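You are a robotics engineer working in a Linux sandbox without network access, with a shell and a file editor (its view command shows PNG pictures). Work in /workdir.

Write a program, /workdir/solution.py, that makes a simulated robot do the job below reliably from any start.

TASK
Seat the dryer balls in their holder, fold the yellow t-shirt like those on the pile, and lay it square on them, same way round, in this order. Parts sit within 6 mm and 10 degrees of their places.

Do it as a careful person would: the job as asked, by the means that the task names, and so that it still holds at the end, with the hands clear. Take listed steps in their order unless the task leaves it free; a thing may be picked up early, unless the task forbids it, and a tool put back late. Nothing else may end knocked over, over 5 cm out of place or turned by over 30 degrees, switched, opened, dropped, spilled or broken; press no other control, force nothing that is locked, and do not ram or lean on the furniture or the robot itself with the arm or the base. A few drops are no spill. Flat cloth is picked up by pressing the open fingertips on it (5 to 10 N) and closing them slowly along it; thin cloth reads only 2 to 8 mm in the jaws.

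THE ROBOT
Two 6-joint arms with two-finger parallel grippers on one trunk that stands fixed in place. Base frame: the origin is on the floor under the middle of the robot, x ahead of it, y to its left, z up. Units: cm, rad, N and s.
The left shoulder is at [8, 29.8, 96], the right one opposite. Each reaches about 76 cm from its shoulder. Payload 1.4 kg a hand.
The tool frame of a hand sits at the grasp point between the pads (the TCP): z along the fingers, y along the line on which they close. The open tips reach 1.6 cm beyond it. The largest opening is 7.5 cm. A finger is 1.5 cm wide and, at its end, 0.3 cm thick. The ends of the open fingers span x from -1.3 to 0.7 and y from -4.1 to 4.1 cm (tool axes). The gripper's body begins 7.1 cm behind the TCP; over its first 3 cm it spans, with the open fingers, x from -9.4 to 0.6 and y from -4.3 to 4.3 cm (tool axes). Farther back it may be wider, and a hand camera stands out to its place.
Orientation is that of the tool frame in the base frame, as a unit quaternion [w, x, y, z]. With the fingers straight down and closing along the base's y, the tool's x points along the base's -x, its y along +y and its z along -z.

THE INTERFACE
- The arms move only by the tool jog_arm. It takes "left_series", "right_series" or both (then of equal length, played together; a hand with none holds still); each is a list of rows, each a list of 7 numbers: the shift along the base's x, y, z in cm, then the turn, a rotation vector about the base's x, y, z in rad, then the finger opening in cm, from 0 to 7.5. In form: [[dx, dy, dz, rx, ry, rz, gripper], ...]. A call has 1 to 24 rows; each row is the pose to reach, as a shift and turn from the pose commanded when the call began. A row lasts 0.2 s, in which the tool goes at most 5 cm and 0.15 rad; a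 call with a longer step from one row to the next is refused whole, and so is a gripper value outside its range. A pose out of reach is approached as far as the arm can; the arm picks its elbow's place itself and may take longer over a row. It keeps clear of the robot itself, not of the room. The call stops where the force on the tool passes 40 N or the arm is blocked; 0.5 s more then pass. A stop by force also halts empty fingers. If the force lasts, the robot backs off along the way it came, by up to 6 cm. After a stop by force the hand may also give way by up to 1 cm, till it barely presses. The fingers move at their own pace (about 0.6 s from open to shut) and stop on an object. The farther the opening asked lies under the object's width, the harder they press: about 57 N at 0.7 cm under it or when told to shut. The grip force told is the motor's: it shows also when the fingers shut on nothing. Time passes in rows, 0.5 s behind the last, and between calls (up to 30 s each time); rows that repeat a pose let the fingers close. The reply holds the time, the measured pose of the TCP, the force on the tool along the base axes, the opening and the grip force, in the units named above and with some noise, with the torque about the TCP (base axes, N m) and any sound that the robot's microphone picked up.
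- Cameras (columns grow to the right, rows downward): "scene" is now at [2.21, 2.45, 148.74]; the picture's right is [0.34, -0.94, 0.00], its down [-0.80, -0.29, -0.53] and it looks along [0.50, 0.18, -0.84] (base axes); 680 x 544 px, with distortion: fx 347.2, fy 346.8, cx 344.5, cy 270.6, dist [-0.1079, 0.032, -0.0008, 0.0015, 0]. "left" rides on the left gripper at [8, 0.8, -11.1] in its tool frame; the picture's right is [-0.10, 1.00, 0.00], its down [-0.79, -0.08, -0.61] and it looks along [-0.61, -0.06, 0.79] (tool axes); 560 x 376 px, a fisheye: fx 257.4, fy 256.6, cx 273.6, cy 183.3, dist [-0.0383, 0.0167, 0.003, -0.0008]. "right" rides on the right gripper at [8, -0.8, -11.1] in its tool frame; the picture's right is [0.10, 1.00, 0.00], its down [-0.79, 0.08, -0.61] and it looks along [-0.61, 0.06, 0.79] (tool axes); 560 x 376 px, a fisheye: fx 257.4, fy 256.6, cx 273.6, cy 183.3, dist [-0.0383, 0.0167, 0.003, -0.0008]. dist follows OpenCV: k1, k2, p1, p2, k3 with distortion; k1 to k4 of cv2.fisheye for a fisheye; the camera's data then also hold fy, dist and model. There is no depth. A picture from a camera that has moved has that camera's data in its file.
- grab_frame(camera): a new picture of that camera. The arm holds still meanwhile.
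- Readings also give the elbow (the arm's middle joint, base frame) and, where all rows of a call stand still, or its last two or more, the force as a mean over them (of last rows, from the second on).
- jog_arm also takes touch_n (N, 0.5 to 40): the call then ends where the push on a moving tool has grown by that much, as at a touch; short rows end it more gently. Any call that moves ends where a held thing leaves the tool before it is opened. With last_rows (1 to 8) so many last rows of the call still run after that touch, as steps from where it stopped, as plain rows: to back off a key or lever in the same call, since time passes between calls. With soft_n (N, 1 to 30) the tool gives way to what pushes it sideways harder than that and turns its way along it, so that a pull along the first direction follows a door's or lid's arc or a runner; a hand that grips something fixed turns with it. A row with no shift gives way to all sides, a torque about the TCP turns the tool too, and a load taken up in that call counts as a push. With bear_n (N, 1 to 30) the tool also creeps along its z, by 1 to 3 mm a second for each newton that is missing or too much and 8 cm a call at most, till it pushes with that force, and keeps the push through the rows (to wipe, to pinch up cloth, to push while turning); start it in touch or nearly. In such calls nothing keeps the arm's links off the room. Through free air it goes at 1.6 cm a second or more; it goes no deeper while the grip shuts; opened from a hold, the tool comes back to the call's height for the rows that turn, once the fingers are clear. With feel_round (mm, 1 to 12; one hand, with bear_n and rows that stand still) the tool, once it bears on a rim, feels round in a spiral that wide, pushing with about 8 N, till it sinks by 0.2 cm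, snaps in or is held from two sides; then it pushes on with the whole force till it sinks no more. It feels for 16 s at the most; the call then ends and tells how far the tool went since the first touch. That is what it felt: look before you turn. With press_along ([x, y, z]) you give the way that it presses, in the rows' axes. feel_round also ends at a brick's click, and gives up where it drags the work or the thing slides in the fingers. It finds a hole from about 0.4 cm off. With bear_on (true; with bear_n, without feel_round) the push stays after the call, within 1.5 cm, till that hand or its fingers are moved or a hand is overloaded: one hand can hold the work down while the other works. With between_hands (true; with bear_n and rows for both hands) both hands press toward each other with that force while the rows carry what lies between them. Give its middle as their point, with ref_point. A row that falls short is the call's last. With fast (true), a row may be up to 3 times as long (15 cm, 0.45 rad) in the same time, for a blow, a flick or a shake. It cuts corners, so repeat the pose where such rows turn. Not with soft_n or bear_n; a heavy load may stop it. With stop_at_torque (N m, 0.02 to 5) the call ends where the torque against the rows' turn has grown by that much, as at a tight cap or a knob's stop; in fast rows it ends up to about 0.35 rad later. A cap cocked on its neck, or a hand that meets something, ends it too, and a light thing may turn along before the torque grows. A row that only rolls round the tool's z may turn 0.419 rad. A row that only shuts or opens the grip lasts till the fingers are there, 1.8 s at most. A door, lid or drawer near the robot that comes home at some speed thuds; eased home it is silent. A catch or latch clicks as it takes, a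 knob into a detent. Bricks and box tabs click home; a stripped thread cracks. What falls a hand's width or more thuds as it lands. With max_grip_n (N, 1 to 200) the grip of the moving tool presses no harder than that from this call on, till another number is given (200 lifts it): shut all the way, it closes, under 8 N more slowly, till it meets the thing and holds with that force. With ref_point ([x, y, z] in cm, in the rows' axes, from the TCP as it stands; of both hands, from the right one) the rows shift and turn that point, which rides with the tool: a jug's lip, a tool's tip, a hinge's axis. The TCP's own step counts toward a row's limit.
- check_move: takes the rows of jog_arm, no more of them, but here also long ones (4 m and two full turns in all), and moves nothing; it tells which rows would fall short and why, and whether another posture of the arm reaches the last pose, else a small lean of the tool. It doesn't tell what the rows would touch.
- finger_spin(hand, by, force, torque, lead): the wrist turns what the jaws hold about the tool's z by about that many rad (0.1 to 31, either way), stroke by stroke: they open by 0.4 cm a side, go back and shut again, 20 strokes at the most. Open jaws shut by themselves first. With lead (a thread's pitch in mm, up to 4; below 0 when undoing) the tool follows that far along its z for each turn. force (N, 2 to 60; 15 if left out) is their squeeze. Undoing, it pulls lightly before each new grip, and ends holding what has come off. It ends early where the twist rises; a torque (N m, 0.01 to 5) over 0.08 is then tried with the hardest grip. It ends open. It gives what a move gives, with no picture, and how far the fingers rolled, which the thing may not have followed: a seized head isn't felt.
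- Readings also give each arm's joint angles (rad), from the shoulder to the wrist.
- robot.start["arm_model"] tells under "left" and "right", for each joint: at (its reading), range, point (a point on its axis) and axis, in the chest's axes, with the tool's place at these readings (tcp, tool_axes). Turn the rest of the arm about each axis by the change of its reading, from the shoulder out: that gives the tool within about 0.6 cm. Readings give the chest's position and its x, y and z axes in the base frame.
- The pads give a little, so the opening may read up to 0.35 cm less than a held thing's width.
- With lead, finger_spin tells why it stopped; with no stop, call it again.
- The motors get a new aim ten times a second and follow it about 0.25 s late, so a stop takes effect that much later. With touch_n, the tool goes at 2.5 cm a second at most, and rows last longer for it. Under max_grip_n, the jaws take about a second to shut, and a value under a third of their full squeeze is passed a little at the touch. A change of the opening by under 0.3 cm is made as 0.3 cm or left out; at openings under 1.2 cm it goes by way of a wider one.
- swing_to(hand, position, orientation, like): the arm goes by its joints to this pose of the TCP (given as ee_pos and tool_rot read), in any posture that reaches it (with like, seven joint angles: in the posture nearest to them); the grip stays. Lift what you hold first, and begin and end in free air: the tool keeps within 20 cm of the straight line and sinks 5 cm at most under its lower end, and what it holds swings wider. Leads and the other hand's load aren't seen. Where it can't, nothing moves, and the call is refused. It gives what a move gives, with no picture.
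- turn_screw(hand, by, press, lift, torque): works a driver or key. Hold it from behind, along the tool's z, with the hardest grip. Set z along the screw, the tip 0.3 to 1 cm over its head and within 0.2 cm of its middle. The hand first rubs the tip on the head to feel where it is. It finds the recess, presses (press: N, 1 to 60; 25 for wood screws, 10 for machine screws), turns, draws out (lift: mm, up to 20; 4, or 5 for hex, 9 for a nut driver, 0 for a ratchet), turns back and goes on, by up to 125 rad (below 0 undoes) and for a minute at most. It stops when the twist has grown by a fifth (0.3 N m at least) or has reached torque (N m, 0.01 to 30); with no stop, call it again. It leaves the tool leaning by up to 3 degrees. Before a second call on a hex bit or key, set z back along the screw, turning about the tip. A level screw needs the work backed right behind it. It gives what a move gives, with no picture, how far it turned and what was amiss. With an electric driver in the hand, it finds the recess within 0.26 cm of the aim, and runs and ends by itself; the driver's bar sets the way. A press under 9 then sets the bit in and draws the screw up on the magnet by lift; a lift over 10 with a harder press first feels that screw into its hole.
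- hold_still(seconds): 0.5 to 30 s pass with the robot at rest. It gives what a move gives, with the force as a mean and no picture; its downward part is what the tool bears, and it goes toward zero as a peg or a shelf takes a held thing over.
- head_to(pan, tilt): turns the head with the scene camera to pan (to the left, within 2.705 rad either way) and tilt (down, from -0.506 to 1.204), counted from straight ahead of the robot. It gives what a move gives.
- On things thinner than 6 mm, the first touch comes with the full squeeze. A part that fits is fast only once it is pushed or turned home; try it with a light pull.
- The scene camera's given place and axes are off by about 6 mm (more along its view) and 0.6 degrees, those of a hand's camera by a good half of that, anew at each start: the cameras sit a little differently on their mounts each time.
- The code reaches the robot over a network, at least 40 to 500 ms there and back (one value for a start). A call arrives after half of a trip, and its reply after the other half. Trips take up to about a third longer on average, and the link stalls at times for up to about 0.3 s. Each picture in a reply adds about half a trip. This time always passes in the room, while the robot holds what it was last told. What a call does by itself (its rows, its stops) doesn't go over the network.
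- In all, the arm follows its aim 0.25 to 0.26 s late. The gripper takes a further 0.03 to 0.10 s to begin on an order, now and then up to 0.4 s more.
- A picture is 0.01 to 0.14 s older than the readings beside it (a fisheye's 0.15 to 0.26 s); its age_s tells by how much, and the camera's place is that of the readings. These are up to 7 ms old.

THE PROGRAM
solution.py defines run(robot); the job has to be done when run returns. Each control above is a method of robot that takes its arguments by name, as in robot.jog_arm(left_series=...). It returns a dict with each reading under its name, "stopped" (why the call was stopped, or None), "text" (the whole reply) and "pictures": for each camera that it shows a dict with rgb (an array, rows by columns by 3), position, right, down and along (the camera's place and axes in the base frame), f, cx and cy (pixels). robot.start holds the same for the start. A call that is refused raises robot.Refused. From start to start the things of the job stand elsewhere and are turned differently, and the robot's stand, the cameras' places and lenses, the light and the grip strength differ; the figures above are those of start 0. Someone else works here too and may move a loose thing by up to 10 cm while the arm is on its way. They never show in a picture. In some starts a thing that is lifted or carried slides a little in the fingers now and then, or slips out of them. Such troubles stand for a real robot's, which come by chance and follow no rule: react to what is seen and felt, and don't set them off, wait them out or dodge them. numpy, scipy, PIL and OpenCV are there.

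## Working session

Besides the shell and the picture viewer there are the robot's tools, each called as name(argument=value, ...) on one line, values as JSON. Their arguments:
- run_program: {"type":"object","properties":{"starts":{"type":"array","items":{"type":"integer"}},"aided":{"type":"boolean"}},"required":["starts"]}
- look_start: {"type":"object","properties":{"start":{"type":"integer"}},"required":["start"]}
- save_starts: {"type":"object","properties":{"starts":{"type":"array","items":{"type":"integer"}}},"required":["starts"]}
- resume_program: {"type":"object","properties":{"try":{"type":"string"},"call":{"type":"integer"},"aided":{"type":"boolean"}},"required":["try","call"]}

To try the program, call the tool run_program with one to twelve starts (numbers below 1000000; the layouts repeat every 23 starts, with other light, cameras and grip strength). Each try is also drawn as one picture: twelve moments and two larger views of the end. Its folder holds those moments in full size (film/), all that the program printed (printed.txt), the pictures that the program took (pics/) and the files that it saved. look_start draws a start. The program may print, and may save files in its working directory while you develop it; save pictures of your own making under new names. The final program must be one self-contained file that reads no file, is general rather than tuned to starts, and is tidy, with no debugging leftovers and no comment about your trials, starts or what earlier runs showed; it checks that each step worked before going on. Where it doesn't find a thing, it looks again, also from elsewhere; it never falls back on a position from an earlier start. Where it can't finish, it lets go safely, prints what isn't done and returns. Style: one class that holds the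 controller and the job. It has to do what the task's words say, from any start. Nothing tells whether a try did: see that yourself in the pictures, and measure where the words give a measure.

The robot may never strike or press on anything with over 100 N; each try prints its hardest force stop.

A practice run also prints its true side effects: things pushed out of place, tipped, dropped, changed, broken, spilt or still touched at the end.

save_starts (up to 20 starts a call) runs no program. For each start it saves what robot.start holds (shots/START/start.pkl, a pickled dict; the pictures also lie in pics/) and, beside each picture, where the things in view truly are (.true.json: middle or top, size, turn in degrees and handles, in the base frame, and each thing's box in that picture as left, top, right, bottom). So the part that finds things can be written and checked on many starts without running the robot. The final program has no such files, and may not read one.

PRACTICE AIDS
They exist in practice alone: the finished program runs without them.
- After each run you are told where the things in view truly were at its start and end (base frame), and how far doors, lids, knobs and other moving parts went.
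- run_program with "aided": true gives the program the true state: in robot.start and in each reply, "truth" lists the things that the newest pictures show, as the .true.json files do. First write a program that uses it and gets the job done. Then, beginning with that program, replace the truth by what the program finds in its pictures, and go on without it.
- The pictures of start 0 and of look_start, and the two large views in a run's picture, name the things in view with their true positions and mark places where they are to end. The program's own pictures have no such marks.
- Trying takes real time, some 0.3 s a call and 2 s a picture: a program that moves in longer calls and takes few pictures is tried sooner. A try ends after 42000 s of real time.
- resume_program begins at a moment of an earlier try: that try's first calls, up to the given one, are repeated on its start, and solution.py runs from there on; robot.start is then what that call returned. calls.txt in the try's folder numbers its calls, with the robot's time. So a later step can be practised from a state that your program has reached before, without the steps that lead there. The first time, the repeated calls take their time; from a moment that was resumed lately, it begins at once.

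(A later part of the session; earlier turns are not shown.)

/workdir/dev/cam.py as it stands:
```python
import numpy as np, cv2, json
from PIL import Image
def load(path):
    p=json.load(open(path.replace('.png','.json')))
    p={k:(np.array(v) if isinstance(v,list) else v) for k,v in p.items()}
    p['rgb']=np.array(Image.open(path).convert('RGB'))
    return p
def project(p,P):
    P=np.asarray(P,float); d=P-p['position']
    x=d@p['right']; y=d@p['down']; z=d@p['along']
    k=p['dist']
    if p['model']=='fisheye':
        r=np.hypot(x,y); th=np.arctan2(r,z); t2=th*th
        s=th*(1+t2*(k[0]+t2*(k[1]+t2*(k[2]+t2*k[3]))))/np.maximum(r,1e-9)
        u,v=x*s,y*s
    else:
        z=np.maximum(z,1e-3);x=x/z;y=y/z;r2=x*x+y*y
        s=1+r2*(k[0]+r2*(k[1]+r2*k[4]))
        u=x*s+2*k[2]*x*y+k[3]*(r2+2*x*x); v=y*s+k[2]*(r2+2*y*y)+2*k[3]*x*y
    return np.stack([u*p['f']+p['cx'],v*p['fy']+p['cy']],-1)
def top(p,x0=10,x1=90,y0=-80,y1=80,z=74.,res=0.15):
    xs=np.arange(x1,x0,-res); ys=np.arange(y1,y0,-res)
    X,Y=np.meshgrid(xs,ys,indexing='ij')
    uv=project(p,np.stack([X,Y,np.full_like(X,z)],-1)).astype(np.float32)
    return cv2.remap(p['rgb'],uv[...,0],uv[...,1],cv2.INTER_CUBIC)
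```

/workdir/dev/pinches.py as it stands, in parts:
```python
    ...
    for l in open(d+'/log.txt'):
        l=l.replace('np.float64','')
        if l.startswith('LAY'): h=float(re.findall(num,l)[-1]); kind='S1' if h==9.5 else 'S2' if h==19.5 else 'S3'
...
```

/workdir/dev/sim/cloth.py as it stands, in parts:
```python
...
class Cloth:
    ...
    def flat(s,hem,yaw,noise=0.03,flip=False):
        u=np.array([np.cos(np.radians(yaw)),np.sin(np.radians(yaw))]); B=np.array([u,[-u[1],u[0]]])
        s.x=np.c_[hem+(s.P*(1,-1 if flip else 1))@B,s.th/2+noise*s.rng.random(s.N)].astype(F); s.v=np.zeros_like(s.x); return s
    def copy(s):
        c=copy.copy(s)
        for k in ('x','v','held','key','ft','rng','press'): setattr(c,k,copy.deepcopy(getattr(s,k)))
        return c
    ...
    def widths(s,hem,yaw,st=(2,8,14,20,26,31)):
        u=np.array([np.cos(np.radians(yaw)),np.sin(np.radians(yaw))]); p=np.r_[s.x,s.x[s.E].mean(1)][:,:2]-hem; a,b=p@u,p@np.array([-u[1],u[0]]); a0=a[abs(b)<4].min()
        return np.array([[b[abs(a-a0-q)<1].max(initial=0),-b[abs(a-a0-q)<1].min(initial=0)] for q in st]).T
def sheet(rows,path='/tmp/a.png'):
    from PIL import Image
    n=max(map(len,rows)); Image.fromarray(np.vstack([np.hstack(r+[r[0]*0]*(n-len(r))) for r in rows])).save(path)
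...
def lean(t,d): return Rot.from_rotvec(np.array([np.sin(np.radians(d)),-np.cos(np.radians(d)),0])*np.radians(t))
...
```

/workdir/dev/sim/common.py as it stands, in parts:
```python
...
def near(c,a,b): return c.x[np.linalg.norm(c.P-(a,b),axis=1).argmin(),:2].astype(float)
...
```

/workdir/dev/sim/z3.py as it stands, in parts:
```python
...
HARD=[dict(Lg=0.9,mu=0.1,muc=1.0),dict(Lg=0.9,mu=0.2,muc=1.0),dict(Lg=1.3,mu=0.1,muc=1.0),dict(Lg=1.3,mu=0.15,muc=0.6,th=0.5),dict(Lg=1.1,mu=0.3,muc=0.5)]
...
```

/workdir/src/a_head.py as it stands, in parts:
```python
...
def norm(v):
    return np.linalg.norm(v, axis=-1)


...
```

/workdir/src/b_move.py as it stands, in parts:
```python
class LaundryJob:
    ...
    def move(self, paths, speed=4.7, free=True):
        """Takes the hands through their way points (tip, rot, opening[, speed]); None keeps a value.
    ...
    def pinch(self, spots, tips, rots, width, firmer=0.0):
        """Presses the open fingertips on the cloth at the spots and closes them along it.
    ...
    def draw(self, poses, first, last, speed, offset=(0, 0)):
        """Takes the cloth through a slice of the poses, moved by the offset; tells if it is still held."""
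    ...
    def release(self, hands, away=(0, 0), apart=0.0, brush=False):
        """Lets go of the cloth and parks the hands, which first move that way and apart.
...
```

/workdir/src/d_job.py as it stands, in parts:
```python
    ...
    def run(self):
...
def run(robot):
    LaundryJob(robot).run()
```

View /tmp/a.png

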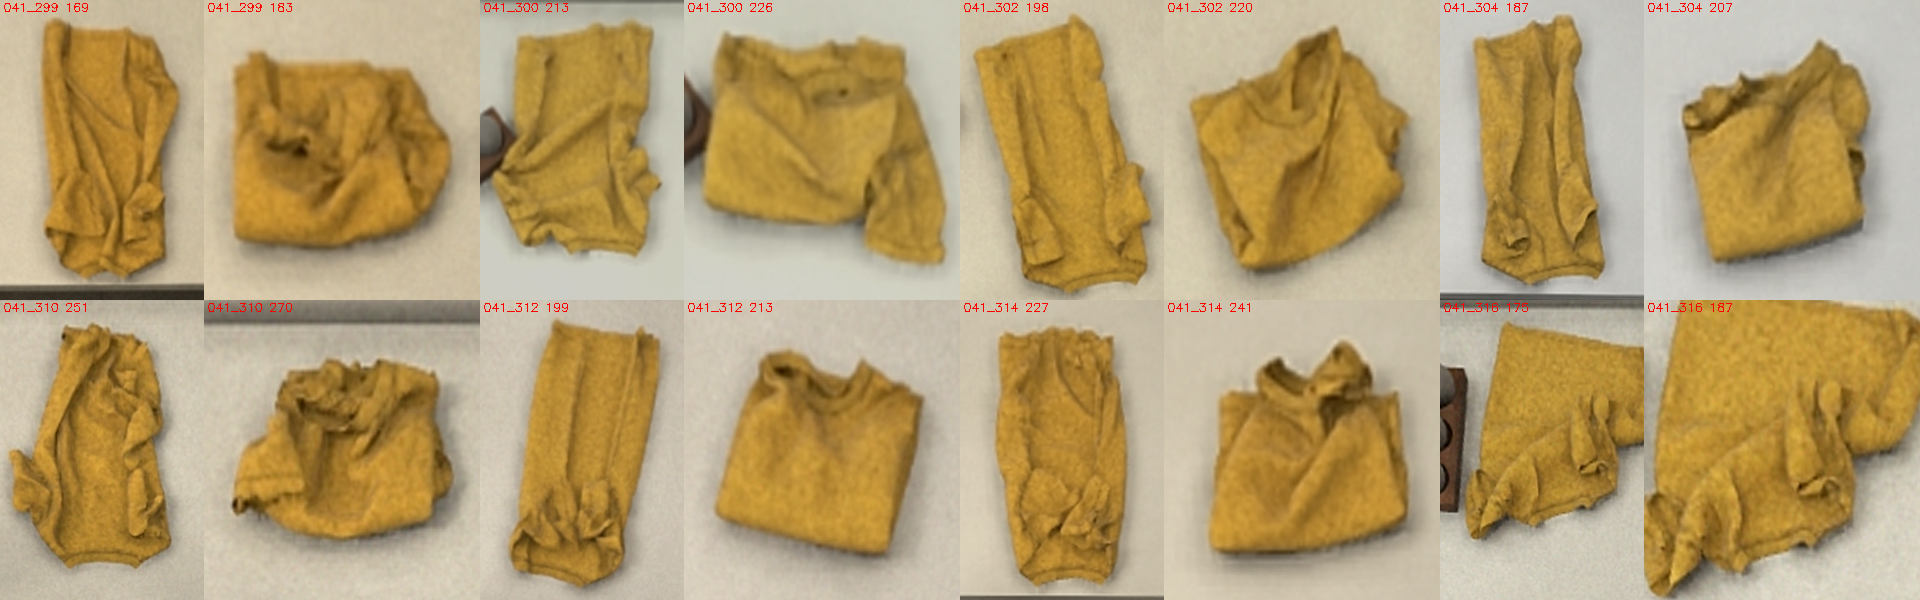

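```bash
cd /workdir; for s in 346 352 363 347 362 359; do echo == $s; awk '/^SIDE/{f=1} /^HALF/{f=0} f' runs/043_start$s/log.txt | grep -E 'SIDE|stance|touch|closed|drawn|shift' | sed 's/array//g; s/np.float64//g; s/  */ /g' | cut -c1-190 | head -28; done
```

```text
== 346
SIDE left left 1.76 13.44 5.76 r 61.84
SIDE left right 28.43 20.8 4.5 r 51.22
 stance [(-25, 36, 45), (48, 28, 28)] gap 5.02 cost 60.23
 stance [(55, 10, 10)] gap 99 cost 4.0
 shift right [ 0.2 -0.1] + [-0.2 1.4] n 184 cost 0.29
 touch right [35.9 11.8 74.8] target [35.8 11.7 73.7] goal [35.8 13.3] [0.4, 0.0, 5.8]
 closed right 214.0 [35.8 13.3 74.8] [1.9, 3.2, 6.3] 0.39
 drawn True 216.1 [(([35.8, 4.5, 76.8]), 0.39, [1.3, 3.1, -1.0])]
 shift left [-0.6 -0.3] + [-1.6 0.2] n 150 cost 0.19
 touch left [61.9 3.7 74.6] target [61.6 3.9 73.7] goal [61.6 3.4] [-0.1, 0.0, 2.6]
 closed left 227.2 [62.2 2.8 74.6] [-2.0, 0.7, 4.5] 0.18
 drawn True 229.8 [(([35.9, -2.7, 76.7]), 0.39, [1.0, 1.2, 0.6]), (([61.7, -4.2, 75.6]), 0.18, [-3.0, 2.5, 1.1])]
 drawn True 232.0 [(([35.8, -4.8, 76.5]), 0.39, [0.9, 1.3, 0.6]), (([61.8, -8.1, 75.7]), 0.18, [2.0, -2.0, -0.3])]
 stance [(21, 28, 28), (-49, 20, 20)] gap 4.88 cost 47.36
 touched [(([59.7, -9. , 75.4]), [-1.4, -0.5, 4.3]), (([36.2, -5.1, 74.9]), [-2.6, 3.0, 5.1])]
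SIDE right right 1.05 12.2 7.0 r 59.74
SIDE right left 30.82 17.97 4.5 r 62.0
 stance [(12, 28, 34), (-60, 50, 50)] gap 2.95 cost 85.65
 stance [(-62, 36, 36)] gap 99 cost 51.84
 shift left [-0.6 -0.3] + [-0.3 0.2] n 146 cost 0.32
 touch left [ 34.5 -25.7 75.4] target [ 34.4 -25.1 74.5] goal [ 34.5 -25.6] [-1.0, 3.0, 1.9]
 closed left 270.7 [ 35. -26.3 75.2] [-0.8, 2.3, 5.3] 0.26
 drawn True 272.5 [(([ 34. , -19.8, 76.3]), 0.26, [0.9, -1.5, -1.6])]
 shift right [0.1 0.7] + [-0.6 -3. ] n 178 cost 0.51
 touch right [ 65. -16.6 75.4] target [ 64.5 -16.7 74.2] goal [ 65.1 -16.6] [3.3, 1.0, 2.5]
 closed right 283.0 [ 65.6 -16.4 75.4] [-2.6, 0.2, 5.3] 0.36
 drawn True 285.0 [(([ 33.9, -12.5, 76.6]), 0.26, [0.2, -2.2, 1.0]), (([ 65.1, -11.6, 75.6]), 0.36, [-4.6, -2.1, 1.9])]
 drawn True 287.2 [(([33.8, -8.5, 76.3]), 0.26, [2.1, -2.0, -0.2]), (([ 65.2, -12. , 75.7]), 0.36, [0.7, 0.8, 1.9])]
== 352
SIDE right right 1.81 13.0 6.2 r 58.58
SIDE right left 28.31 18.98 4.5 r 57.42
 stance [(17, 28, 31), (-55, 43, 43)] gap 4.56 cost 49.85
 stance [(-59, 28, 28)] gap 99 cost 31.36
 shift left [-0.6 -1.4] + [-0.1 -1.5] n 178 cost 0.35
 touch left [ 35.4 -21.2 75.7] target [ 35. -20.6 74.2] goal [ 35. -22.4] [-3.2, 5.1, 4.2]
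 closed left 196.4 [ 35.2 -22.9 75.7] [-1.7, 0.0, 5.9] 0.32
 drawn True 198.2 [(([ 34.9, -15.7, 76.4]), 0.32, [1.9, -1.0, 0.3])]
 shift right [-1.2 -1.1] + [ 0.4 -0.1] n 139 cost 0.16
 touch right [ 61.2 -13.7 74.3] target [ 60.8 -13.9 73.4] goal [ 61.7 -13.8] [-0.4, -0.2, 3.3]
 closed right 209.7 [ 62.1 -13.3 74.3] [-2.1, -0.1, 4.5] 0.3
 drawn True 212.3 [(([35. , -8.5, 76.9]), 0.32, [-0.5, 0.1, 1.1]), (([61.8, -7.2, 75. ]), 0.3, [-3.7, -1.6, 1.2])]
SIDE left left 1.3 12.65 6.55 r 59.64
SIDE left right 27.04 15.17 4.5 r 53.5
 stance [(-18, 28, 37), (52, 36, 36)] gap 4.42 cost 45.6
 stance [(55, 10, 10)] gap 99 cost 10.34
 shift right [-1.2 -1.1] + [0.3 0.2] n 114 cost 0.3
 touch right [35.7 12.6 74.6] target [35.8 12.5 73.7] goal [36.3 12.9] [0.7, 1.5, 2.7]
 closed right 232.3 [36.5 13.2 74.6] [-0.1, 0.6, 3.5] 0.4
 drawn True 234.3 [(([36.3, 9.8, 76.8]), 0.4, [1.6, 2.6, -0.8])]
 shift left [-0.6 -1.4] + [-0.5 1.1] n 146 cost 0.23
 touch left [62.6 10.5 75. ] target [62.2 10.4 74.2] goal [62.4 11.3] [-4.5, 1.4, 2.3]
 closed left 244.1 [62.7 10.9 75. ] [-3.2, 0.9, 4.9] 0.29
 drawn True 246.3 [(([36.9, 2.6, 76.9]), 0.4, [0.4, 0.6, 1.0]), (([62.9, 5.6, 75.6]), 0.29, [-0.5, -0.1, 1.9])]
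 drawn True 248.2 [(([36.8, 3.4, 76.7]), 0.4, [1.4, -0.3, -0.8]), (([63.1, 3.5, 75.6]), 0.29, [-1.3, 1.6, 0.7])]
== 363
SIDE left left 1.99 12.92 6.28 r 58.2
SIDE left right 26.53 15.89 4.5 r 50.73
 stance [(-21, 20, 29), (51, 36, 36)] gap 5.29 cost 35.2
 stance [(54, 10, 10)] gap 99 cost 4.0
 shift right [-1.9 0.4] + [-0.4 1.9] n 75 cost 0.31
 touch right [33.7 11.8 74.9] target [33.7 11.6 73.7] goal [33.5 13.7] [-1.1, -0.9, 3.5]
 closed right 171.9 [33.8 13.6 74.8] [-3.7, -4.4, 5.3] 0.43
 drawn True 173.7 [(([33.6, 10. , 76.8]), 0.43, [1.2, 2.1, -0.2])]
 shift left [-2.2 -0.7] + [0.3 1.3] n 153 cost 0.16
 touch left [58.3 7.9 75. ] target [58. 8.1 74. ] goal [58.9 9.2] [5.3, -0.8, 2.1]
 closed left 182.9 [58.8 8.9 74.8] [0.4, 0.0, 4.7] 0.19
 drawn True 185.1 [(([34.3, 3.1, 77. ]), 0.43, [0.3, 0.3, 1.9]), (([59.2, 2.5, 75.9]), 0.19, [-3.8, 1.7, 1.3])]
 drawn True 186.2 [(([34.4, 3. , 77. ]), 0.43, [0.2, 0.8, 0.1]), (([59.3, 0.8, 75.8]), 0.19, [-4.4, 3.2, -0.2])]
SIDE right right 1.53 12.87 6.33 r 57.0
SIDE right left 28.74 18.02 4.5 r 58.98
 stance [(14, 20, 26), (-58, 50, 50)] gap 4.43 cost 42.0
 stance [(-61, 28, 28)] gap 99 cost 31.36
 shift left [-2.2 -0.7] + [-0.7 -1.3] n 124 cost 0.21
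 touch left [ 32.2 -23.3 75.6] target [ 32. -22.5 74.2] goal [ 31.5 -24.2] [-2.8, 5.5, 4.8]
 closed left 202.5 [ 31.8 -24.5 75.6] [-0.3, 1.3, 4.9] 0.56
 drawn True 204.1 [(([ 31.3, -18.6, 76.9]), 0.56, [0.7, -2.3, -0.8])]
 shift right [-2.1 1.5] + [ 0.2 -1.6] n 140 cost 0.23
 touch right [ 59.7 -15. 75. ] target [ 59.3 -15.1 74. ] goal [ 60. -16.5] [-1.9, -1.1, 2.4]
 closed right 213.7 [ 60.1 -16.1 74.9] [0.2, 0.2, 5.4] 0.4
 drawn True 215.9 [(([ 31.8, -11.4, 77.2]), 0.56, [0.5, -2.8, -0.5]), (([ 60.2, -10. , 75.6]), 0.4, [-1.1, -0.6, 1.1])]
 drawn True 217.0 [(([ 31.8, -11.9, 77. ]), 0.56, [-0.6, 0.6, 1.5]), (([60.4, -8.3, 75.6]), 0.4, [-2.6, -1.7, 0.1])]
== 347
SIDE left left 4.17 13.54 5.66 r 61.82
SIDE left right 28.73 19.95 4.5 r 49.66
 stance [(-25, 36, 45), (45, 28, 28)] gap 6.11 cost 59.68
 stance [(51, 10, 10)] gap 99 cost 4.0
 shift right [-1.4 -0.5] + [ 0.7 -0.4] n 197 cost 0.34
 touch right [35.7 8.5 74.4] target [35.6 8.3 73.7] goal [36.5 8.2] [-0.9, -1.3, 3.7]
 closed right 216.7 [36.9 8.3 74.4] [-0.9, -0.4, 6.4] 0.24
 drawn True 218.6 [(([36.8, 0.2, 76.5]), 0.24, [1.8, 2.2, -1.2])]
 shift left [-0.8 -0.2] + [-0.1 0. ] n 169 cost 0.31
 touch left [61.6 2.7 75. ] target [61. 3.2 73.7] goal [61.5 3. ] [1.0, -1.4, 2.0]
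 closed left 228.9 [61.9 2.6 75. ] [-1.7, 0.8, 4.7] 0.19
 drawn True 231.2 [(([37.4, -7.2, 76.5]), 0.24, [0.1, 0.9, 1.1]), (([62.3, -4.7, 75.9]), 0.19, [-3.2, 1.1, 1.0])]
 drawn True 232.8 [(([37.4, -9.6, 76.2]), 0.24, [-1.2, -0.4, 1.5]), (([62.3, -6.4, 75.9]), 0.19, [-5.9, 3.2, 1.2])]
 stance [(18, 28, 34), (-47, 20, 20)] gap 4.04 cost 54.2
 touched [(([ 61.7, -11.8, 74. ]), [-1.3, -0.5, 0.3]), (([38.8, -6.4, 75.1]), [-1.3, 1.6, 3.9])]
SIDE right right 2.02 12.16 7.04 r 62.05
SIDE right left 28.91 19.12 4.5 r 61.97
 stance [(15, 28, 37), (-54, 50, 50)] gap 4.51 cost 73.7
 stance [(-57, 36, 36)] gap 99 cost 51.84
 shift left [-0.8 -0.2] + [ 0.6 -2.5] n 110 cost 0.35
 touch left [ 38.9 -23.2 75.6] target [ 38.6 -22.4 74.5] goal [ 38.6 -23.9] [-0.6, 1.3, 2.2]
 closed left 270.3 [ 39.2 -24.2 75.6] [-0.6, 0.8, 4.7] 0.35
 drawn True 272.0 [(([ 38.4, -16.9, 76.5]), 0.35, [1.5, -2.8, -0.9])]
 shift right [-1. -0.7] + [-0.5 -0.6] n 147 cost 0.17
 touch right [ 65.6 -15. 74.1] target [ 65. -14.9 73.4] goal [ 65.2 -15.3] [2.8, 0.5, -0.4]
 closed right 282.9 [ 65.5 -14.9 73.9] [-0.4, 0.1, 3.6] 0.35
 drawn True 284.8 [(([38.5, -9.6, 76.9]), 0.35, [1.3, -0.9, 0.4]), (([ 65.4, -10.3, 76. ]), 0.35, [-1.4, -0.5, 1.2])]
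 drawn True 286.5 [(([38.3, -7.5, 76.6]), 0.35, [0.8, -0.7, -0.7]), (([65.4, -7.7, 75.9]), 0.35, [-5.9, -2.3, 1.4])]
== 362
SIDE right right 1.46 12.79 6.41 r 58.47
SIDE right left 28.35 21.11 4.5 r 59.46
 stance [(17, 28, 34), (-56, 43, 43)] gap 4.95 cost 49.85
 stance [(-61, 28, 28)] gap 99 cost 31.36
 shift left [-0.8 0.3] + [-0.2 0. ] n 165 cost 0.2
 touch left [ 34.8 -22.1 75.5] target [ 34.4 -21.5 74.2] goal [ 34.5 -22.1] [-0.2, 0.4, 2.4]
 closed left 224.2 [ 34.7 -22.4 75.5] [-0.4, 0.6, 4.1] 0.33
 drawn True 226.4 [(([ 34.3, -13. , 76.8]), 0.33, [1.6, -2.2, -1.5])]
 shift right [0. 0.7] + [ 0.9 -0.1] n 122 cost 0.37
 touch right [ 62.7 -12.4 74.6] target [ 62. -12.5 73.4] goal [ 63.3 -12.5] [-2.8, -1.5, 3.4]
 closed right 238.9 [ 63.6 -12. 74.6] [0.4, 1.2, 4.1] 0.29
 drawn True 241.4 [(([34.7, -6. , 77.1]), 0.33, [0.8, -1.8, 0.8]), (([63.5, -6.3, 75.5]), 0.29, [-2.7, -1.4, 0.6])]
SIDE left left 1.56 12.56 6.64 r 59.58
SIDE left right 28.47 20.86 4.5 r 57.59
 stance [(-18, 28, 34), (54, 43, 43)] gap 5.58 cost 49.85
 stance [(59, 28, 28)] gap 99 cost 31.36
 shift right [0. 0.7] + [0.4 0.2] n 145 cost 0.19
 touch right [36. 20.1 75. ] target [35.6 20.1 74.2] goal [36.3 20.7] [-1.4, -1.6, 1.0]
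 closed right 263.7 [36.6 21.2 75. ] [-2.7, -3.7, 4.9] 0.27
 drawn True 265.9 [(([36.8, 11.5, 76.8]), 0.27, [0.6, 2.5, -1.4])]
 shift left [-0.8 0.3] + [-0.3 1.2] n 128 cost 0.17
 touch left [62.2 11.5 75.3] target [61.8 11.7 74.2] goal [62.2 12.7] [-0.2, -0.1, 1.9]
 closed left 276.6 [62.5 12.3 75.3] [0.0, 0.1, 3.0] 0.27
 drawn True 279.1 [(([36.9, 4.2, 76.8]), 0.27, [-0.6, 1.1, 1.1]), (([62.6, 6.8, 76.1]), 0.27, [0.1, -0.2, 1.2])]
== 359
SIDE right right 1.83 12.25 6.95 r 61.98
SIDE right left 26.78 17.09 4.5 r 57.96
 stance [(18, 36, 42), (-51, 43, 43)] gap 4.5 cost 70.37
 stance [(-54, 28, 28)] gap 99 cost 31.36
 shift left [-0.5 0.5] + [ 0.7 -1.8] n 218 cost 0.45
 touch left [ 40.2 -17. 75.8] target [ 39.7 -16.3 74.2] goal [ 40.5 -18.3] [-2.8, 2.8, 3.8]
 closed left 177.8 [ 40.6 -18.2 75.9] [-0.6, 0.2, 6.0] 0.4
 drawn True 179.2 [(([ 40. , -13.3, 76.6]), 0.36, [2.5, -2.2, -2.1])]
 shift right [0.3 0.5] + [ 0.6 -0.8] n 114 cost 0.23
 touch right [65.8 -9.7 75.3] target [65.1 -9.9 74.5] goal [ 66.1 -10.6] [-2.7, -0.9, 3.2]
 closed right 189.1 [ 66.4 -10.3 75.2] [-2.6, -0.7, 5.2] 0.29
 drawn True 191.0 [(([40.2, -6.1, 76.8]), 0.36, [1.2, -1.8, 0.8]), (([66. , -5.6, 75.6]), 0.25, [-3.6, -1.9, 2.1])]
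 drawn True 192.5 [(([40.2, -6.7, 76.9]), 0.36, [-0.5, 0.4, 1.6]), (([66. , -3. , 75.7]), 0.25, [-1.9, -1.1, 0.6])]
SIDE left left 1.71 12.52 6.68 r 61.15
SIDE left right 27.01 20.84 4.5 r 58.96
 stance [(-16, 28, 37), (50, 36, 36)] gap 4.76 cost 56.93
 stance [(56, 28, 28)] gap 99 cost 32.0
 shift right [0.3 0.5] + [-0.8 1.5] n 185 cost 0.36
 touch right [39.4 20.1 75.5] target [39.1 19.5 74.2] goal [38.6 21.3] [-3.3, -5.0, 4.1]
 closed right 210.8 [38.8 21.7 75.6] [-1.9, -2.7, 4.1] 0.25
 drawn True 212.7 [(([39.1, 12.6, 76.4]), 0.25, [1.5, 2.1, -0.8])]
 shift left [-0.5 0.5] + [0.6 1.2] n 128 cost 0.21
 touch left [64.8 13.5 75.3] target [64.3 13.7 74.2] goal [65.4 14.7] [-4.8, 2.1, 2.1]
 closed left 223.5 [65.6 14.6 75.3] [-1.6, -0.2, 3.7] 0.22
 drawn True 225.4 [(([40.3, 5.5, 76.5]), 0.25, [0.6, 0.7, -0.5]), (([66.3, 9.1, 76.2]), 0.22, [-5.3, 2.6, 0.8])]
 drawn True 227.1 [(([40.4, 4.9, 76.3]), 0.25, [1.7, 1.3, 0.3]), (([67.2, 5.8, 76.3]), 0.22, [0.5, 0.7, 1.7])]
```

```bash
cd /workdir/dev/sim; cat z3.py z1.py | head -60; cat > v1.py <<'E'
from z3 import *
def stag(c,s,hem,sl,hm,wait=(12,3),g=(27.5,20),ha=1.4,hb=12.5,tilt=15,cang=145,sp=12):
    P=lambda a,b,z=None:(hem-a,s*b) if z is None else (hem-a,s*b,z)
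    q=near(c,g[0],-g[1]*s); a,b=hem-q[0],q[1]*s
    c.pinch({'c':(P(a,b),cang*s)},3.2); R=lean(tilt,55*s)
    c.move({'c':[P(a,b-1.2,wait[1]-0.4),(P(a,*wait),R)]},15); im=c.copy()
    q=near(c,ha,-hb*s); q0=c.P[np.linalg.norm(c.P-(ha,-hb*s),axis=1).argmin()]; a2,b2=hem-q[0]+ha-q0[0],q[1]*s+hb-abs(q0[1])
    c.pinch({'h':(P(a2,b2),71*s)},3.2)
    c.move({'c':[P(a,*p) for p in sl],'h':[P(a2-0.3,*p) for p in hm]},sp); c.release(); return im
V={'043':dict(wait=(12,1),sl=[(10.5,3),(8.2,3.5),(6,2.5),(4.5,1.3)],hm=[(12,1.6),(10,3),(7.4,2.2),(6.5,0.7)]),
 '042':dict(wait=(12,1.3),sl=[(10,3.2),(6.5,3.7),(3,2.7),(1,1.3)],hm=[(11.7,2),(8.6,3.6),(4.7,2.7),(3.1,0.6)]),
 'true':dict(sl=[(10,4.5),(6.5,5),(3,4),(1,2.6)],hm=[(11.7,3),(9,4.6),(5.7,3.9),(4.3,1.8)]),
 'high':dict(sl=[(12.5,7),(8,10),(1.5,8),(-1,2.6)],hm=[(11.7,3),(9,4.6),(5.7,3.9),(4.3,1.8)]),
 'mid':dict(sl=[(11,6),(6.5,7.5),(1,6),(-1,2.6)],hm=[(11.7,3),(9,4.6),(5.7,3.9),(4.3,1.8)]),
 'mid-3':dict(sl=[(11,6),(6.5,7.5),(0,6),(-3,2.6)],hm=[(11.7,3),(9,4.6),(5.7,3.9),(4.3,1.8)]),
}
def f(e,k):
    hem=60; c=Cloth(**HARD[e]).flat(np.array([hem,0.]),180); c.run(0.3)
    im=stag(c,1,hem,**V[k]); w=c.widths(np.array([hem,0.]),180)
    return [im.draw((42,6),S=190,D=44),c.draw((42,6),text=f'{k}\n{w[0]}\n{w[1]}',S=190,D=44)]
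if __name__=='__main__':
    import sys; K=sys.argv[1:] or list(V); r=par(f,[(e,k) for k in K for e in range(4)]); sheet([sum(r[i:i+4],[]) for i in range(0,len(r),4)])
E
time python3 v1.py
```

```text
from common import *
HARD=[dict(Lg=0.9,mu=0.1,muc=1.0),dict(Lg=0.9,mu=0.2,muc=1.0),dict(Lg=1.3,mu=0.1,muc=1.0),dict(Lg=1.3,mu=0.15,muc=0.6,th=0.5),dict(Lg=1.1,mu=0.3,muc=0.5)]
def hard(e,seed=0): return Cloth(**HARD[e],seed=seed).flat(O,0)
def side(c,s,g=(27.5,20.5),end=-2,da=(0,0.5,1.5,2.5,3),z=(3,5,5,4,2.2),pr=None,ang=90,ln=0,sp=16,over=0):
    a,b=near(c,g[0],g[1]*s); b*=s
    if pr: press(c,'p',(pr[0],pr[1]*s),90,4.5)
    c.pinch({'c':((a,s*b),ang)})
    bs=b+(end-over-b)*np.array([0.1,0.4,0.75,1,1]); bs[-1]=end
    c.move({'c':[((a+d,s*q,h),lean(ln*t,180)) for d,q,h,t in zip(da,bs,z,(0.15,0.5,0.8,1,1))]},sp)
    return c.release()
def show(c,kw):
    w=c.widths(O,0); return [c.draw((18,-3),text=' '.join(f'{k}{v}' for k,v in kw.items()).replace(', ',',')+f'\n{w[0]}\nhem{c.x[abs(c.x[:,1])<4,0].min():.1f} R{w[1][0]:.1f} {w[1][3]:.1f}',S=190,D=48)]
def f(e,kw): return show(side(hard(e),1,**kw),kw)
def table(V,f=f,n=5):
    R=par(f,[(e,v) for v in V for e in range(n)]); sheet([sum(R[e::n],[]) for e in range(n)])
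if __name__=='__main__':
    table([dict(),dict(z=(2,3,3,3,2.2)),dict(z=(4,7,7,6,2.2)),dict(da=(0,0,0,3,3)),dict(da=(1,2,3,3,3)),dict(sp=23),dict(pr=(8,-8)),dict(pr=(16,-10))])
from common import *
import common
common.ENS[:]=[dict(Lg=1.1,mu=0.15,k=5e5),dict(Lg=1.5,mu=0.12,k=5e5),dict(Lg=1.9,mu=0.15,k=5e5),dict(Lg=1.9,mu=0.3,k=5e5)]
def side(c,s,g=(27.5,20.5),end=0,st=(4.5,-1.5),h=0.9,pr=None,ang=90,ln=40,ez=2.6,sp=16):
    a,b=near(c,g[0],g[1]*s); b*=s
    if pr: press(c,'p',(pr[0],pr[1]*s),90,4.5)
    c.pinch({'c':((a,s*b),ang)})
    P=[((a,s*q,z),lean(ln*t,180)) for (q,z),t in zip(arc(b,end,(35,80,130),h)+[(end,ez)],(0.15,0.5,0.8,1))]
    c.move({'c':P},sp)
    if st: c.move({'c':[(a+st[0],s*(end+st[1]),ez),(a+st[0],s*(end+st[1]),2)]},6)
    return c.release()
def f(e,kw):
    c=side(new(e),1,**kw); w=c.widths(O,0); 
    return [c.draw((18,-3),text=' '.join(f'{k}{v}' for k,v in kw.items()).replace(', ',',')+f'\n{w[0]}\nhem{c.x[abs(c.x[:,1])<4,0].min():.1f} R{w[1][1]:.1f}',S=190,D=48)]
if __name__=='__main__':
    V=[dict(),dict(pr=(8,-8)),dict(end=-4,st=None),dict(end=-4,st=(3,0)),dict(g=(24,18.2),end=-3,st=None),dict(g=(24,18.2),end=-3,st=(3,0)),dict(g=(24,18.2),end=-3,st=(3,0),h=0.6),dict(g=(21,13),end=1,st=(1,0))]
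    R=par(f,[(e,v) for v in V for e in range(4)])
    sheet([sum(R[e::4],[]) for e in range(4)])
real	0m25.147s
user	0m48.717s
sys	0m0.085s
```

View /tmp/a.png

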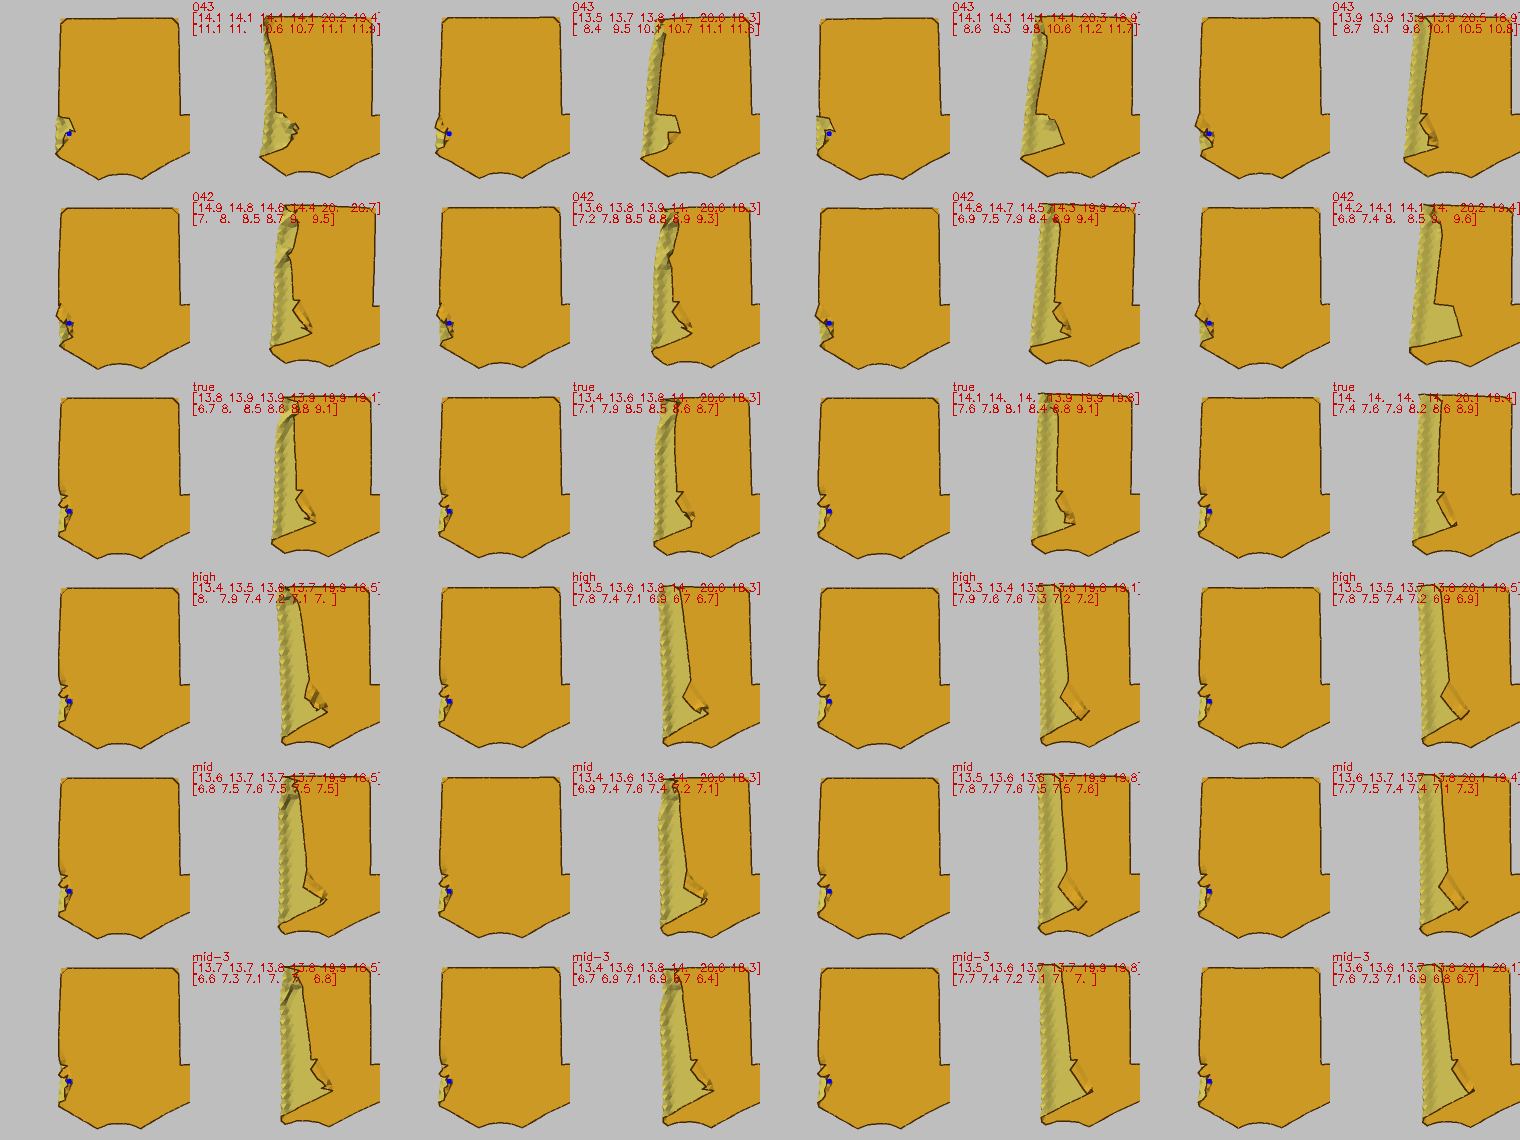

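```bash
cd /workdir; cat dev/half.py; python3 dev/half.py 043; for s in 346 347 348 351 352 355 356 358 359 362 363 366; do echo == $s; awk '/^HALF/{f=1} /^SURVEY/{f=0} f' runs/043_start$s/log.txt | grep -E 'HALF|stance|closed|drawn|hem' | sed 's/array//g; s/np.float64//g; s/  */ /g' | cut -c1-150 | head -16; done
```

```text
"""half.py run... : raw scene crops of the half fold: strip, lifted, before release, after"""
import sys,glob,os,re
sys.path.insert(0,'/workdir/dev')
from cam import *
S=int(os.environ.get('S',240)); cols=int(os.environ.get('C',2)); ims=[]
for d in [d for r in sys.argv[1:] for d in sorted(glob.glob(f'/workdir/runs/{r}*'))]:
    log=open(d+'/log.txt').read()
    if 'HALF' not in log: continue
    i=log.rindex('HALF')
    if 'packet' not in log[i:]: continue
    t0=float(re.findall(r'LOOK (\S+)',log[:i])[-1]); t1=float(re.findall(r'LOOK (\S+)',log[i:])[0])
    x0,y0,w0=map(float,re.findall(r'axis \[\s*(\S+)\s+(\S+)\s*\] (\S+)',log[:i])[-1])
    x1,y1,w1=map(float,re.findall(r'packet \[\s*(\S+)\s+(\S+)\s*\] (\S+)',log[i:])[0])
    ts=[float(l.split()[1]) for l in open(d+'/calls.txt') if 'grab_frame' in l]
    ps=sorted(p for p in glob.glob(d+'/pics/*.png') if not os.path.basename(p).startswith('000')); ts=ts[len(ts)-len(ps):]
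    ts,ps=zip(*[(u,p) for u,p in zip(ts,ps) if 'scene' in p]); row=[]
    kk=[min(range(len(ts)),key=lambda k:abs(ts[k]-t-0.3)+(9 if ts[k]<t-0.06 else 0)) for t in (t0,t1)]
    for k,x,y,D in ((kk[0],x0-30,y0-30*np.sin(np.radians(w0-180)),26),(kk[1]-2,x0-26,y0,44),(kk[1]-1,x1+2,y1,30),(kk[1],x1+2,y1,30)):
        im=top(load(ps[k]),x0=x-D/2,x1=x+D/2,y0=y-D/2,y1=y+D/2,res=D/S,z=75)[:S,:S]
        im=np.clip(im*(205/np.percentile(im,90)),0,255).astype(np.uint8).copy()
        cv2.putText(im,os.path.basename(d).replace('start','')+' '+os.path.basename(ps[k])[:3],(3,11),0,0.4,(255,0,0),1); row.append(im)
    ims.append(np.hstack(row))
while len(ims)%cols: ims.append(ims[0]*0)
Image.fromarray(np.vstack([np.hstack(ims[i:i+cols]) for i in range(0,len(ims),cols)])).save('/tmp/a.png')
== 346
HALF left 39.18 pull 7.32 34.78 -7.11
HALF right 39.18 pull 7.32 34.48 6.49
 stance [(-78, 20, 24), (72, 28, 28)] gap 4.76 cost 47.36
 closed left 306.6 [32.9 1.5 74.6] [-0.3, 1.1, 5.6] 0.0
 closed right 306.6 [33.2 -9.5 75.3] [-0.7, -0.7, 10.1] 0.31
 closed left 316.2 [33.2 0.5 74.8] [-1.1, 1.0, 9.1] 0.29
 drawn True 317.9 [(([27.5, 2. , 80.8]), 0.29, [1.3, -1.9, -1.3]), (([28.4, -9.3, 82. ]), 0.31, [1.1, -0.6, -0.3])]
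 hem -0.54 [-12.1 10.5]
 drawn True 321.7 [(([56. , 1.7, 76.8]), 0.29, [-0.2, -0.1, 0.0]), (([56.4, -9.9, 77.6]), 0.31, [-4.1, 0.1, 0.6])]
== 347
HALF left 37.15 pull 12.32 34.45 -6.63
HALF right 37.15 pull 12.32 35.05 6.11
 stance [(-70, 20, 22), (80, 28, 28)] gap 5.54 cost 47.36
 closed left 323.5 [36.3 1.3 74.9] [-1.2, 1.2, 8.0] 0.19
 closed right 323.5 [37.2 -9.2 73.9] [-0.1, -0.4, 4.2] 0.38
 drawn True 325.1 [(([25.6, 1. , 80.8]), 0.19, [0.9, -1.1, 0.2]), (([ 26.6, -11.1, 80.9]), 0.38, [1.7, -0.8, -0.3])]
 hem -0.88 [-7.2 9.3]
 drawn True 329.1 [(([55.8, 3.2, 76.8]), 0.19, [4.6, -1.1, -0.9]), (([58. , -8.6, 76.8]), 0.38, [2.8, 0.9, 1.0])]
== 348
HALF left 37.32 pull 10.73 34.82 -6.35
HALF right 37.32 pull 10.73 34.62 5.8
 stance [(-77, 28, 28), (73, 20, 22)] gap 4.5 cost 47.38
 closed left 316.7 [35.3 5.5 75. ] [-2.3, 1.2, 6.5] 0.0
 closed right 316.7 [33.4 -5.9 74.4] [-4.2, -1.9, 12.1] 0.41
 closed left 324.9 [35.1 5.6 74.8] [-5.7, 6.3, 12.6] 0.46
 drawn True 326.7 [(([27. , 6.5, 80.8]), 0.2, [1.0, -1.0, -1.5]), (([26.1, -5.8, 80.8]), 0.23, [2.1, 2.0, -0.4])]
 hem -1.67 [-10. 10.6]
 drawn True 330.5 [(([58.7, 5.6, 76.9]), 0.2, [-3.6, 0.0, 1.3]), (([57.3, -6.8, 76.6]), 0.23, [-6.0, -2.5, 0.6])]
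== 351
HALF left 38.06 pull 6.19 34.46 -6.76
HALF right 38.06 pull 6.19 34.66 4.68
 stance [(-74, 28, 28), (76, 28, 28)] gap 3.9 cost 71.68
 closed left 236.4 [31.3 2.3 74.8] [-2.6, 4.1, 8.4] 0.2
 closed right 236.4 [31.4 -6.4 74.9] [2.1, -4.4, 3.2] 0.21
 drawn True 237.8 [(([26.6, 2.9, 80.6]), 0.2, [0.7, -0.9, -0.7]), (([26.8, -7.1, 81.2]), 0.21, [3.0, 0.7, -0.7])]
 hem -0.39 [-8.3 9.9]
 drawn True 240.9 [(([55.7, 3. , 76.3]), 0.2, [-2.9, 1.5, -0.2]), (([55.8, -7. , 77. ]), 0.21, [-3.4, -1.3, 0.6])]
== 352
HALF left 38.89 pull 7.02 36.39 -6.68
HALF right 38.89 pull 7.02 37.09 4.52
 stance [(-73, 28, 28), (77, 28, 30)] gap 4.78 cost 62.72
 closed left 269.6 [29.4 3.8 75. ] [-1.0, 1.0, 5.6] 0.23
 closed right 269.6 [29.5 -5.1 74.3] [-0.9, -1.2, 6.1] 0.2
 drawn True 271.2 [(([24. , 4.9, 80.8]), 0.23, [1.2, -2.5, -1.7]), (([23.8, -6.5, 81. ]), 0.2, [1.4, 1.0, -1.1])]
 hem 0.17 [-9.5 6.2]
 drawn True 275.4 [(([55.2, 8.2, 76.8]), 0.23, [-2.9, 0.4, 0.9]), (([56.1, -3. , 76.6]), 0.2, [-5.1, -0.8, 0.8])]
== 355
HALF left 38.43 pull 7.51 36.33 -4.12
HALF right 38.43 pull 7.51 35.33 7.94
 stance [(-76, 28, 28), (74, 20, 27)] gap 3.56 cost 61.53
 closed left 258.5 [28.5 10.4 74.5] [-6.7, 6.5, 19.5] 0.0
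 closed right 258.5 [31.7 -1.1 74.3] [-1.3, -5.2, 6.6] 0.49
HALF left 37.67 pull 6.71 33.77 -4.86
HALF right 37.67 pull 6.71 33.87 6.95
 stance [(-77, 28, 28), (73, 28, 30)] gap 4.96 cost 62.72
 closed left 284.5 [32.6 11.3 74.5] [-0.7, 0.9, 5.4] 0.0
 closed right 284.5 [33.3 0.5 74.4] [-1.3, -1.5, 6.4] 0.38
 closed left 292.2 [32.9 8.7 74.9] [0.2, 1.6, 8.3] 0.23
 drawn True 293.6 [(([28. , 9.6, 80.8]), 0.19, [-0.1, 0.0, -1.1]), (([28.2, -0.4, 80.7]), 0.38, [1.5, 0.7, -1.1])]
 hem -0.96 [-7.1 8.5]
 drawn True 296.7 [(([56.3, 8.7, 76.4]), 0.19, [-3.8, 0.5, 0.9]), (([56.9, -1.3, 76.8]), 0.38, [-4.2, -2.3, 0.3])]
== 356
HALF left 37.03 pull 4.5 32.43 -7.12
HALF right 37.03 pull 4.5 34.93 4.08
 stance [(-74, 28, 28), (76, 28, 30)] gap 4.93 cost 62.72
 closed left 249.2 [29.9 3.5 74.7] [-4.5, 4.3, 16.3] 0.22
 closed right 249.2 [27.4 -6.8 74.6] [-5.5, -4.7, 14.9] 0.3
 drawn True 250.4 [(([29.3, 3.6, 80.5]), 0.22, [-0.8, 0.7, -0.4]), (([26.9, -6.9, 80.7]), 0.3, [-0.4, 0.2, -0.8])]
 hem -2.02 [-8.7 8.5]
 drawn True 253.9 [(([56.7, 4.4, 76.5]), 0.22, [-1.9, -0.4, 0.2]), (([59. , -5.3, 76.7]), 0.33, [-5.1, -1.1, 0.8])]
== 358
HALF left 37.62 pull 6.89 35.02 -5.99
HALF right 37.62 pull 6.89 35.82 7.61
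 stance [(-82, 20, 26), (68, 28, 28)] gap 5.92 cost 47.36
 closed left 231.3 [32.5 7.4 74.9] [-0.6, 1.1, 8.0] 0.39
 closed right 231.3 [27.9 -5. 74.2] [-6.6, -5.0, 17.2] 0.14
 drawn True 232.7 [(([27.1, 8.7, 80.7]), 0.32, [1.7, -1.5, -1.6]), (([24.5, -5. , 80.7]), 0.14, [0.9, 0.6, -1.2])]
 hem -1.34 [-9.5 5.8]
 drawn True 236.2 [(([58.6, 7.1, 76.4]), 0.32, [-3.2, 0.7, 1.2]), (([57.6, -6.9, 76.6]), 0.14, [-4.0, -0.4, 0.7])]
== 359
HALF left 37.98 pull 10.07 35.18 -5.35
HALF right 37.98 pull 10.07 34.48 6.69
 stance [(-71, 28, 28), (79, 20, 24)] gap 4.45 cost 48.14
 closed left 247.8 [32.6 4.7 75. ] [-6.1, 4.8, 15.4] 0.0
 closed right 247.8 [35.1 -6.8 74.6] [1.4, 0.2, 3.9] 0.0
 closed left 256.2 [32.9 4.1 74.9] [-11.9, 4.5, 26.3] 1.66
 closed right 256.2 [35.6 -6.7 74.5] [0.4, -2.0, 6.5] 0.0
 stance [(-52, 28, 28), (58, 28, 28)] gap 5.03 cost 62.72
HALF left 37.3 pull 11.3 33.0 -5.07
HALF right 37.3 pull 11.3 32.6 7.79
 stance [(-70, 20, 20), (80, 28, 28)] gap 5.15 cost 47.36
 closed left 291.3 [35. 3.3 74.8] [-4.0, 1.6, 9.8] 0.0
 closed right 291.3 [37.6 -7.5 74.6] [-3.8, -3.1, 12.4] 0.0
 closed left 299.8 [35.3 3.4 74.9] [-5.8, 3.2, 15.6] 0.11
 closed right 299.8 [37.7 -7.8 74.6] [-7.9, -3.8, 19.3] 0.0
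HALF left 37.17 pull 11.35 33.07 -5.16
== 362
HALF left 38.16 pull 6.94 35.76 -6.38
HALF right 38.16 pull 6.94 33.86 4.84
 stance [(-75, 28, 28), (75, 28, 28)] gap 5.04 cost 62.72
 closed left 301.2 [28.1 6.8 74.9] [-4.7, 4.4, 18.4] 0.73
 closed right 301.2 [33. -3.7 74.6] [0.1, 0.2, 3.6] 0.2
 drawn True 303.0 [(([24.6, 7.3, 80.4]), 0.22, [1.0, -0.5, -0.3]), (([28.5, -4.2, 80.8]), 0.2, [0.8, 1.5, -0.6])]
 hem -0.08 [-8. 9.2]
 drawn True 307.5 [(([55.7, 7.1, 76.7]), 0.22, [-4.0, 1.1, 0.7]), (([55.8, -3.9, 76.9]), 0.2, [-3.5, -1.1, -0.1])]
== 363
HALF left 38.19 pull 4.64 34.59 -6.0
HALF right 38.19 pull 4.64 35.59 6.6
 stance [(-73, 28, 28), (77, 28, 28)] gap 4.36 cost 64.8
 closed left 234.2 [25.1 0.1 74.9] [-4.3, 2.4, 11.5] 0.19
 closed right 234.2 [26.3 -9.1 75.4] [-2.2, -0.8, 7.9] 0.22
 drawn True 235.4 [(([23.4, 0.8, 80.7]), 0.19, [1.2, -1.6, -0.8]), (([ 23.8, -10. , 80.6]), 0.22, [1.0, 1.3, -0.6])]
 hem -0.68 [-6.8 11.8]
 drawn True 238.9 [(([52.9, -0.5, 76.7]), 0.19, [-5.6, 2.8, 1.4]), (([ 55.2, -10.9, 76.6]), 0.22, [-4.2, -0.4, -0.3])]
== 366
HALF left 36.77 pull 10.21 32.37 -7.1
HALF right 36.77 pull 10.21 34.97 4.94
 stance [(-71, 20, 22), (79, 28, 32)] gap 4.24 cost 51.19
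 closed left 290.9 [36.5 2.4 75. ] [-1.0, 1.2, 7.1] 0.23
 closed right 290.9 [34.1 -7.9 74.3] [-6.1, -3.6, 14.0] 0.23
 drawn True 292.5 [(([28.4, 2.6, 80.9]), 0.2, [2.4, -1.4, 0.0]), (([27.9, -8.8, 80.7]), 0.23, [2.4, 0.6, -0.4])]
 hem -1.92 [-7.9 10.2]
 drawn True 296.1 [(([55.9, 3.5, 76.9]), 0.2, [-3.6, 1.4, -1.1]), (([60.3, -7.5, 76.4]), 0.23, [0.2, 0.2, -0.2])]
```

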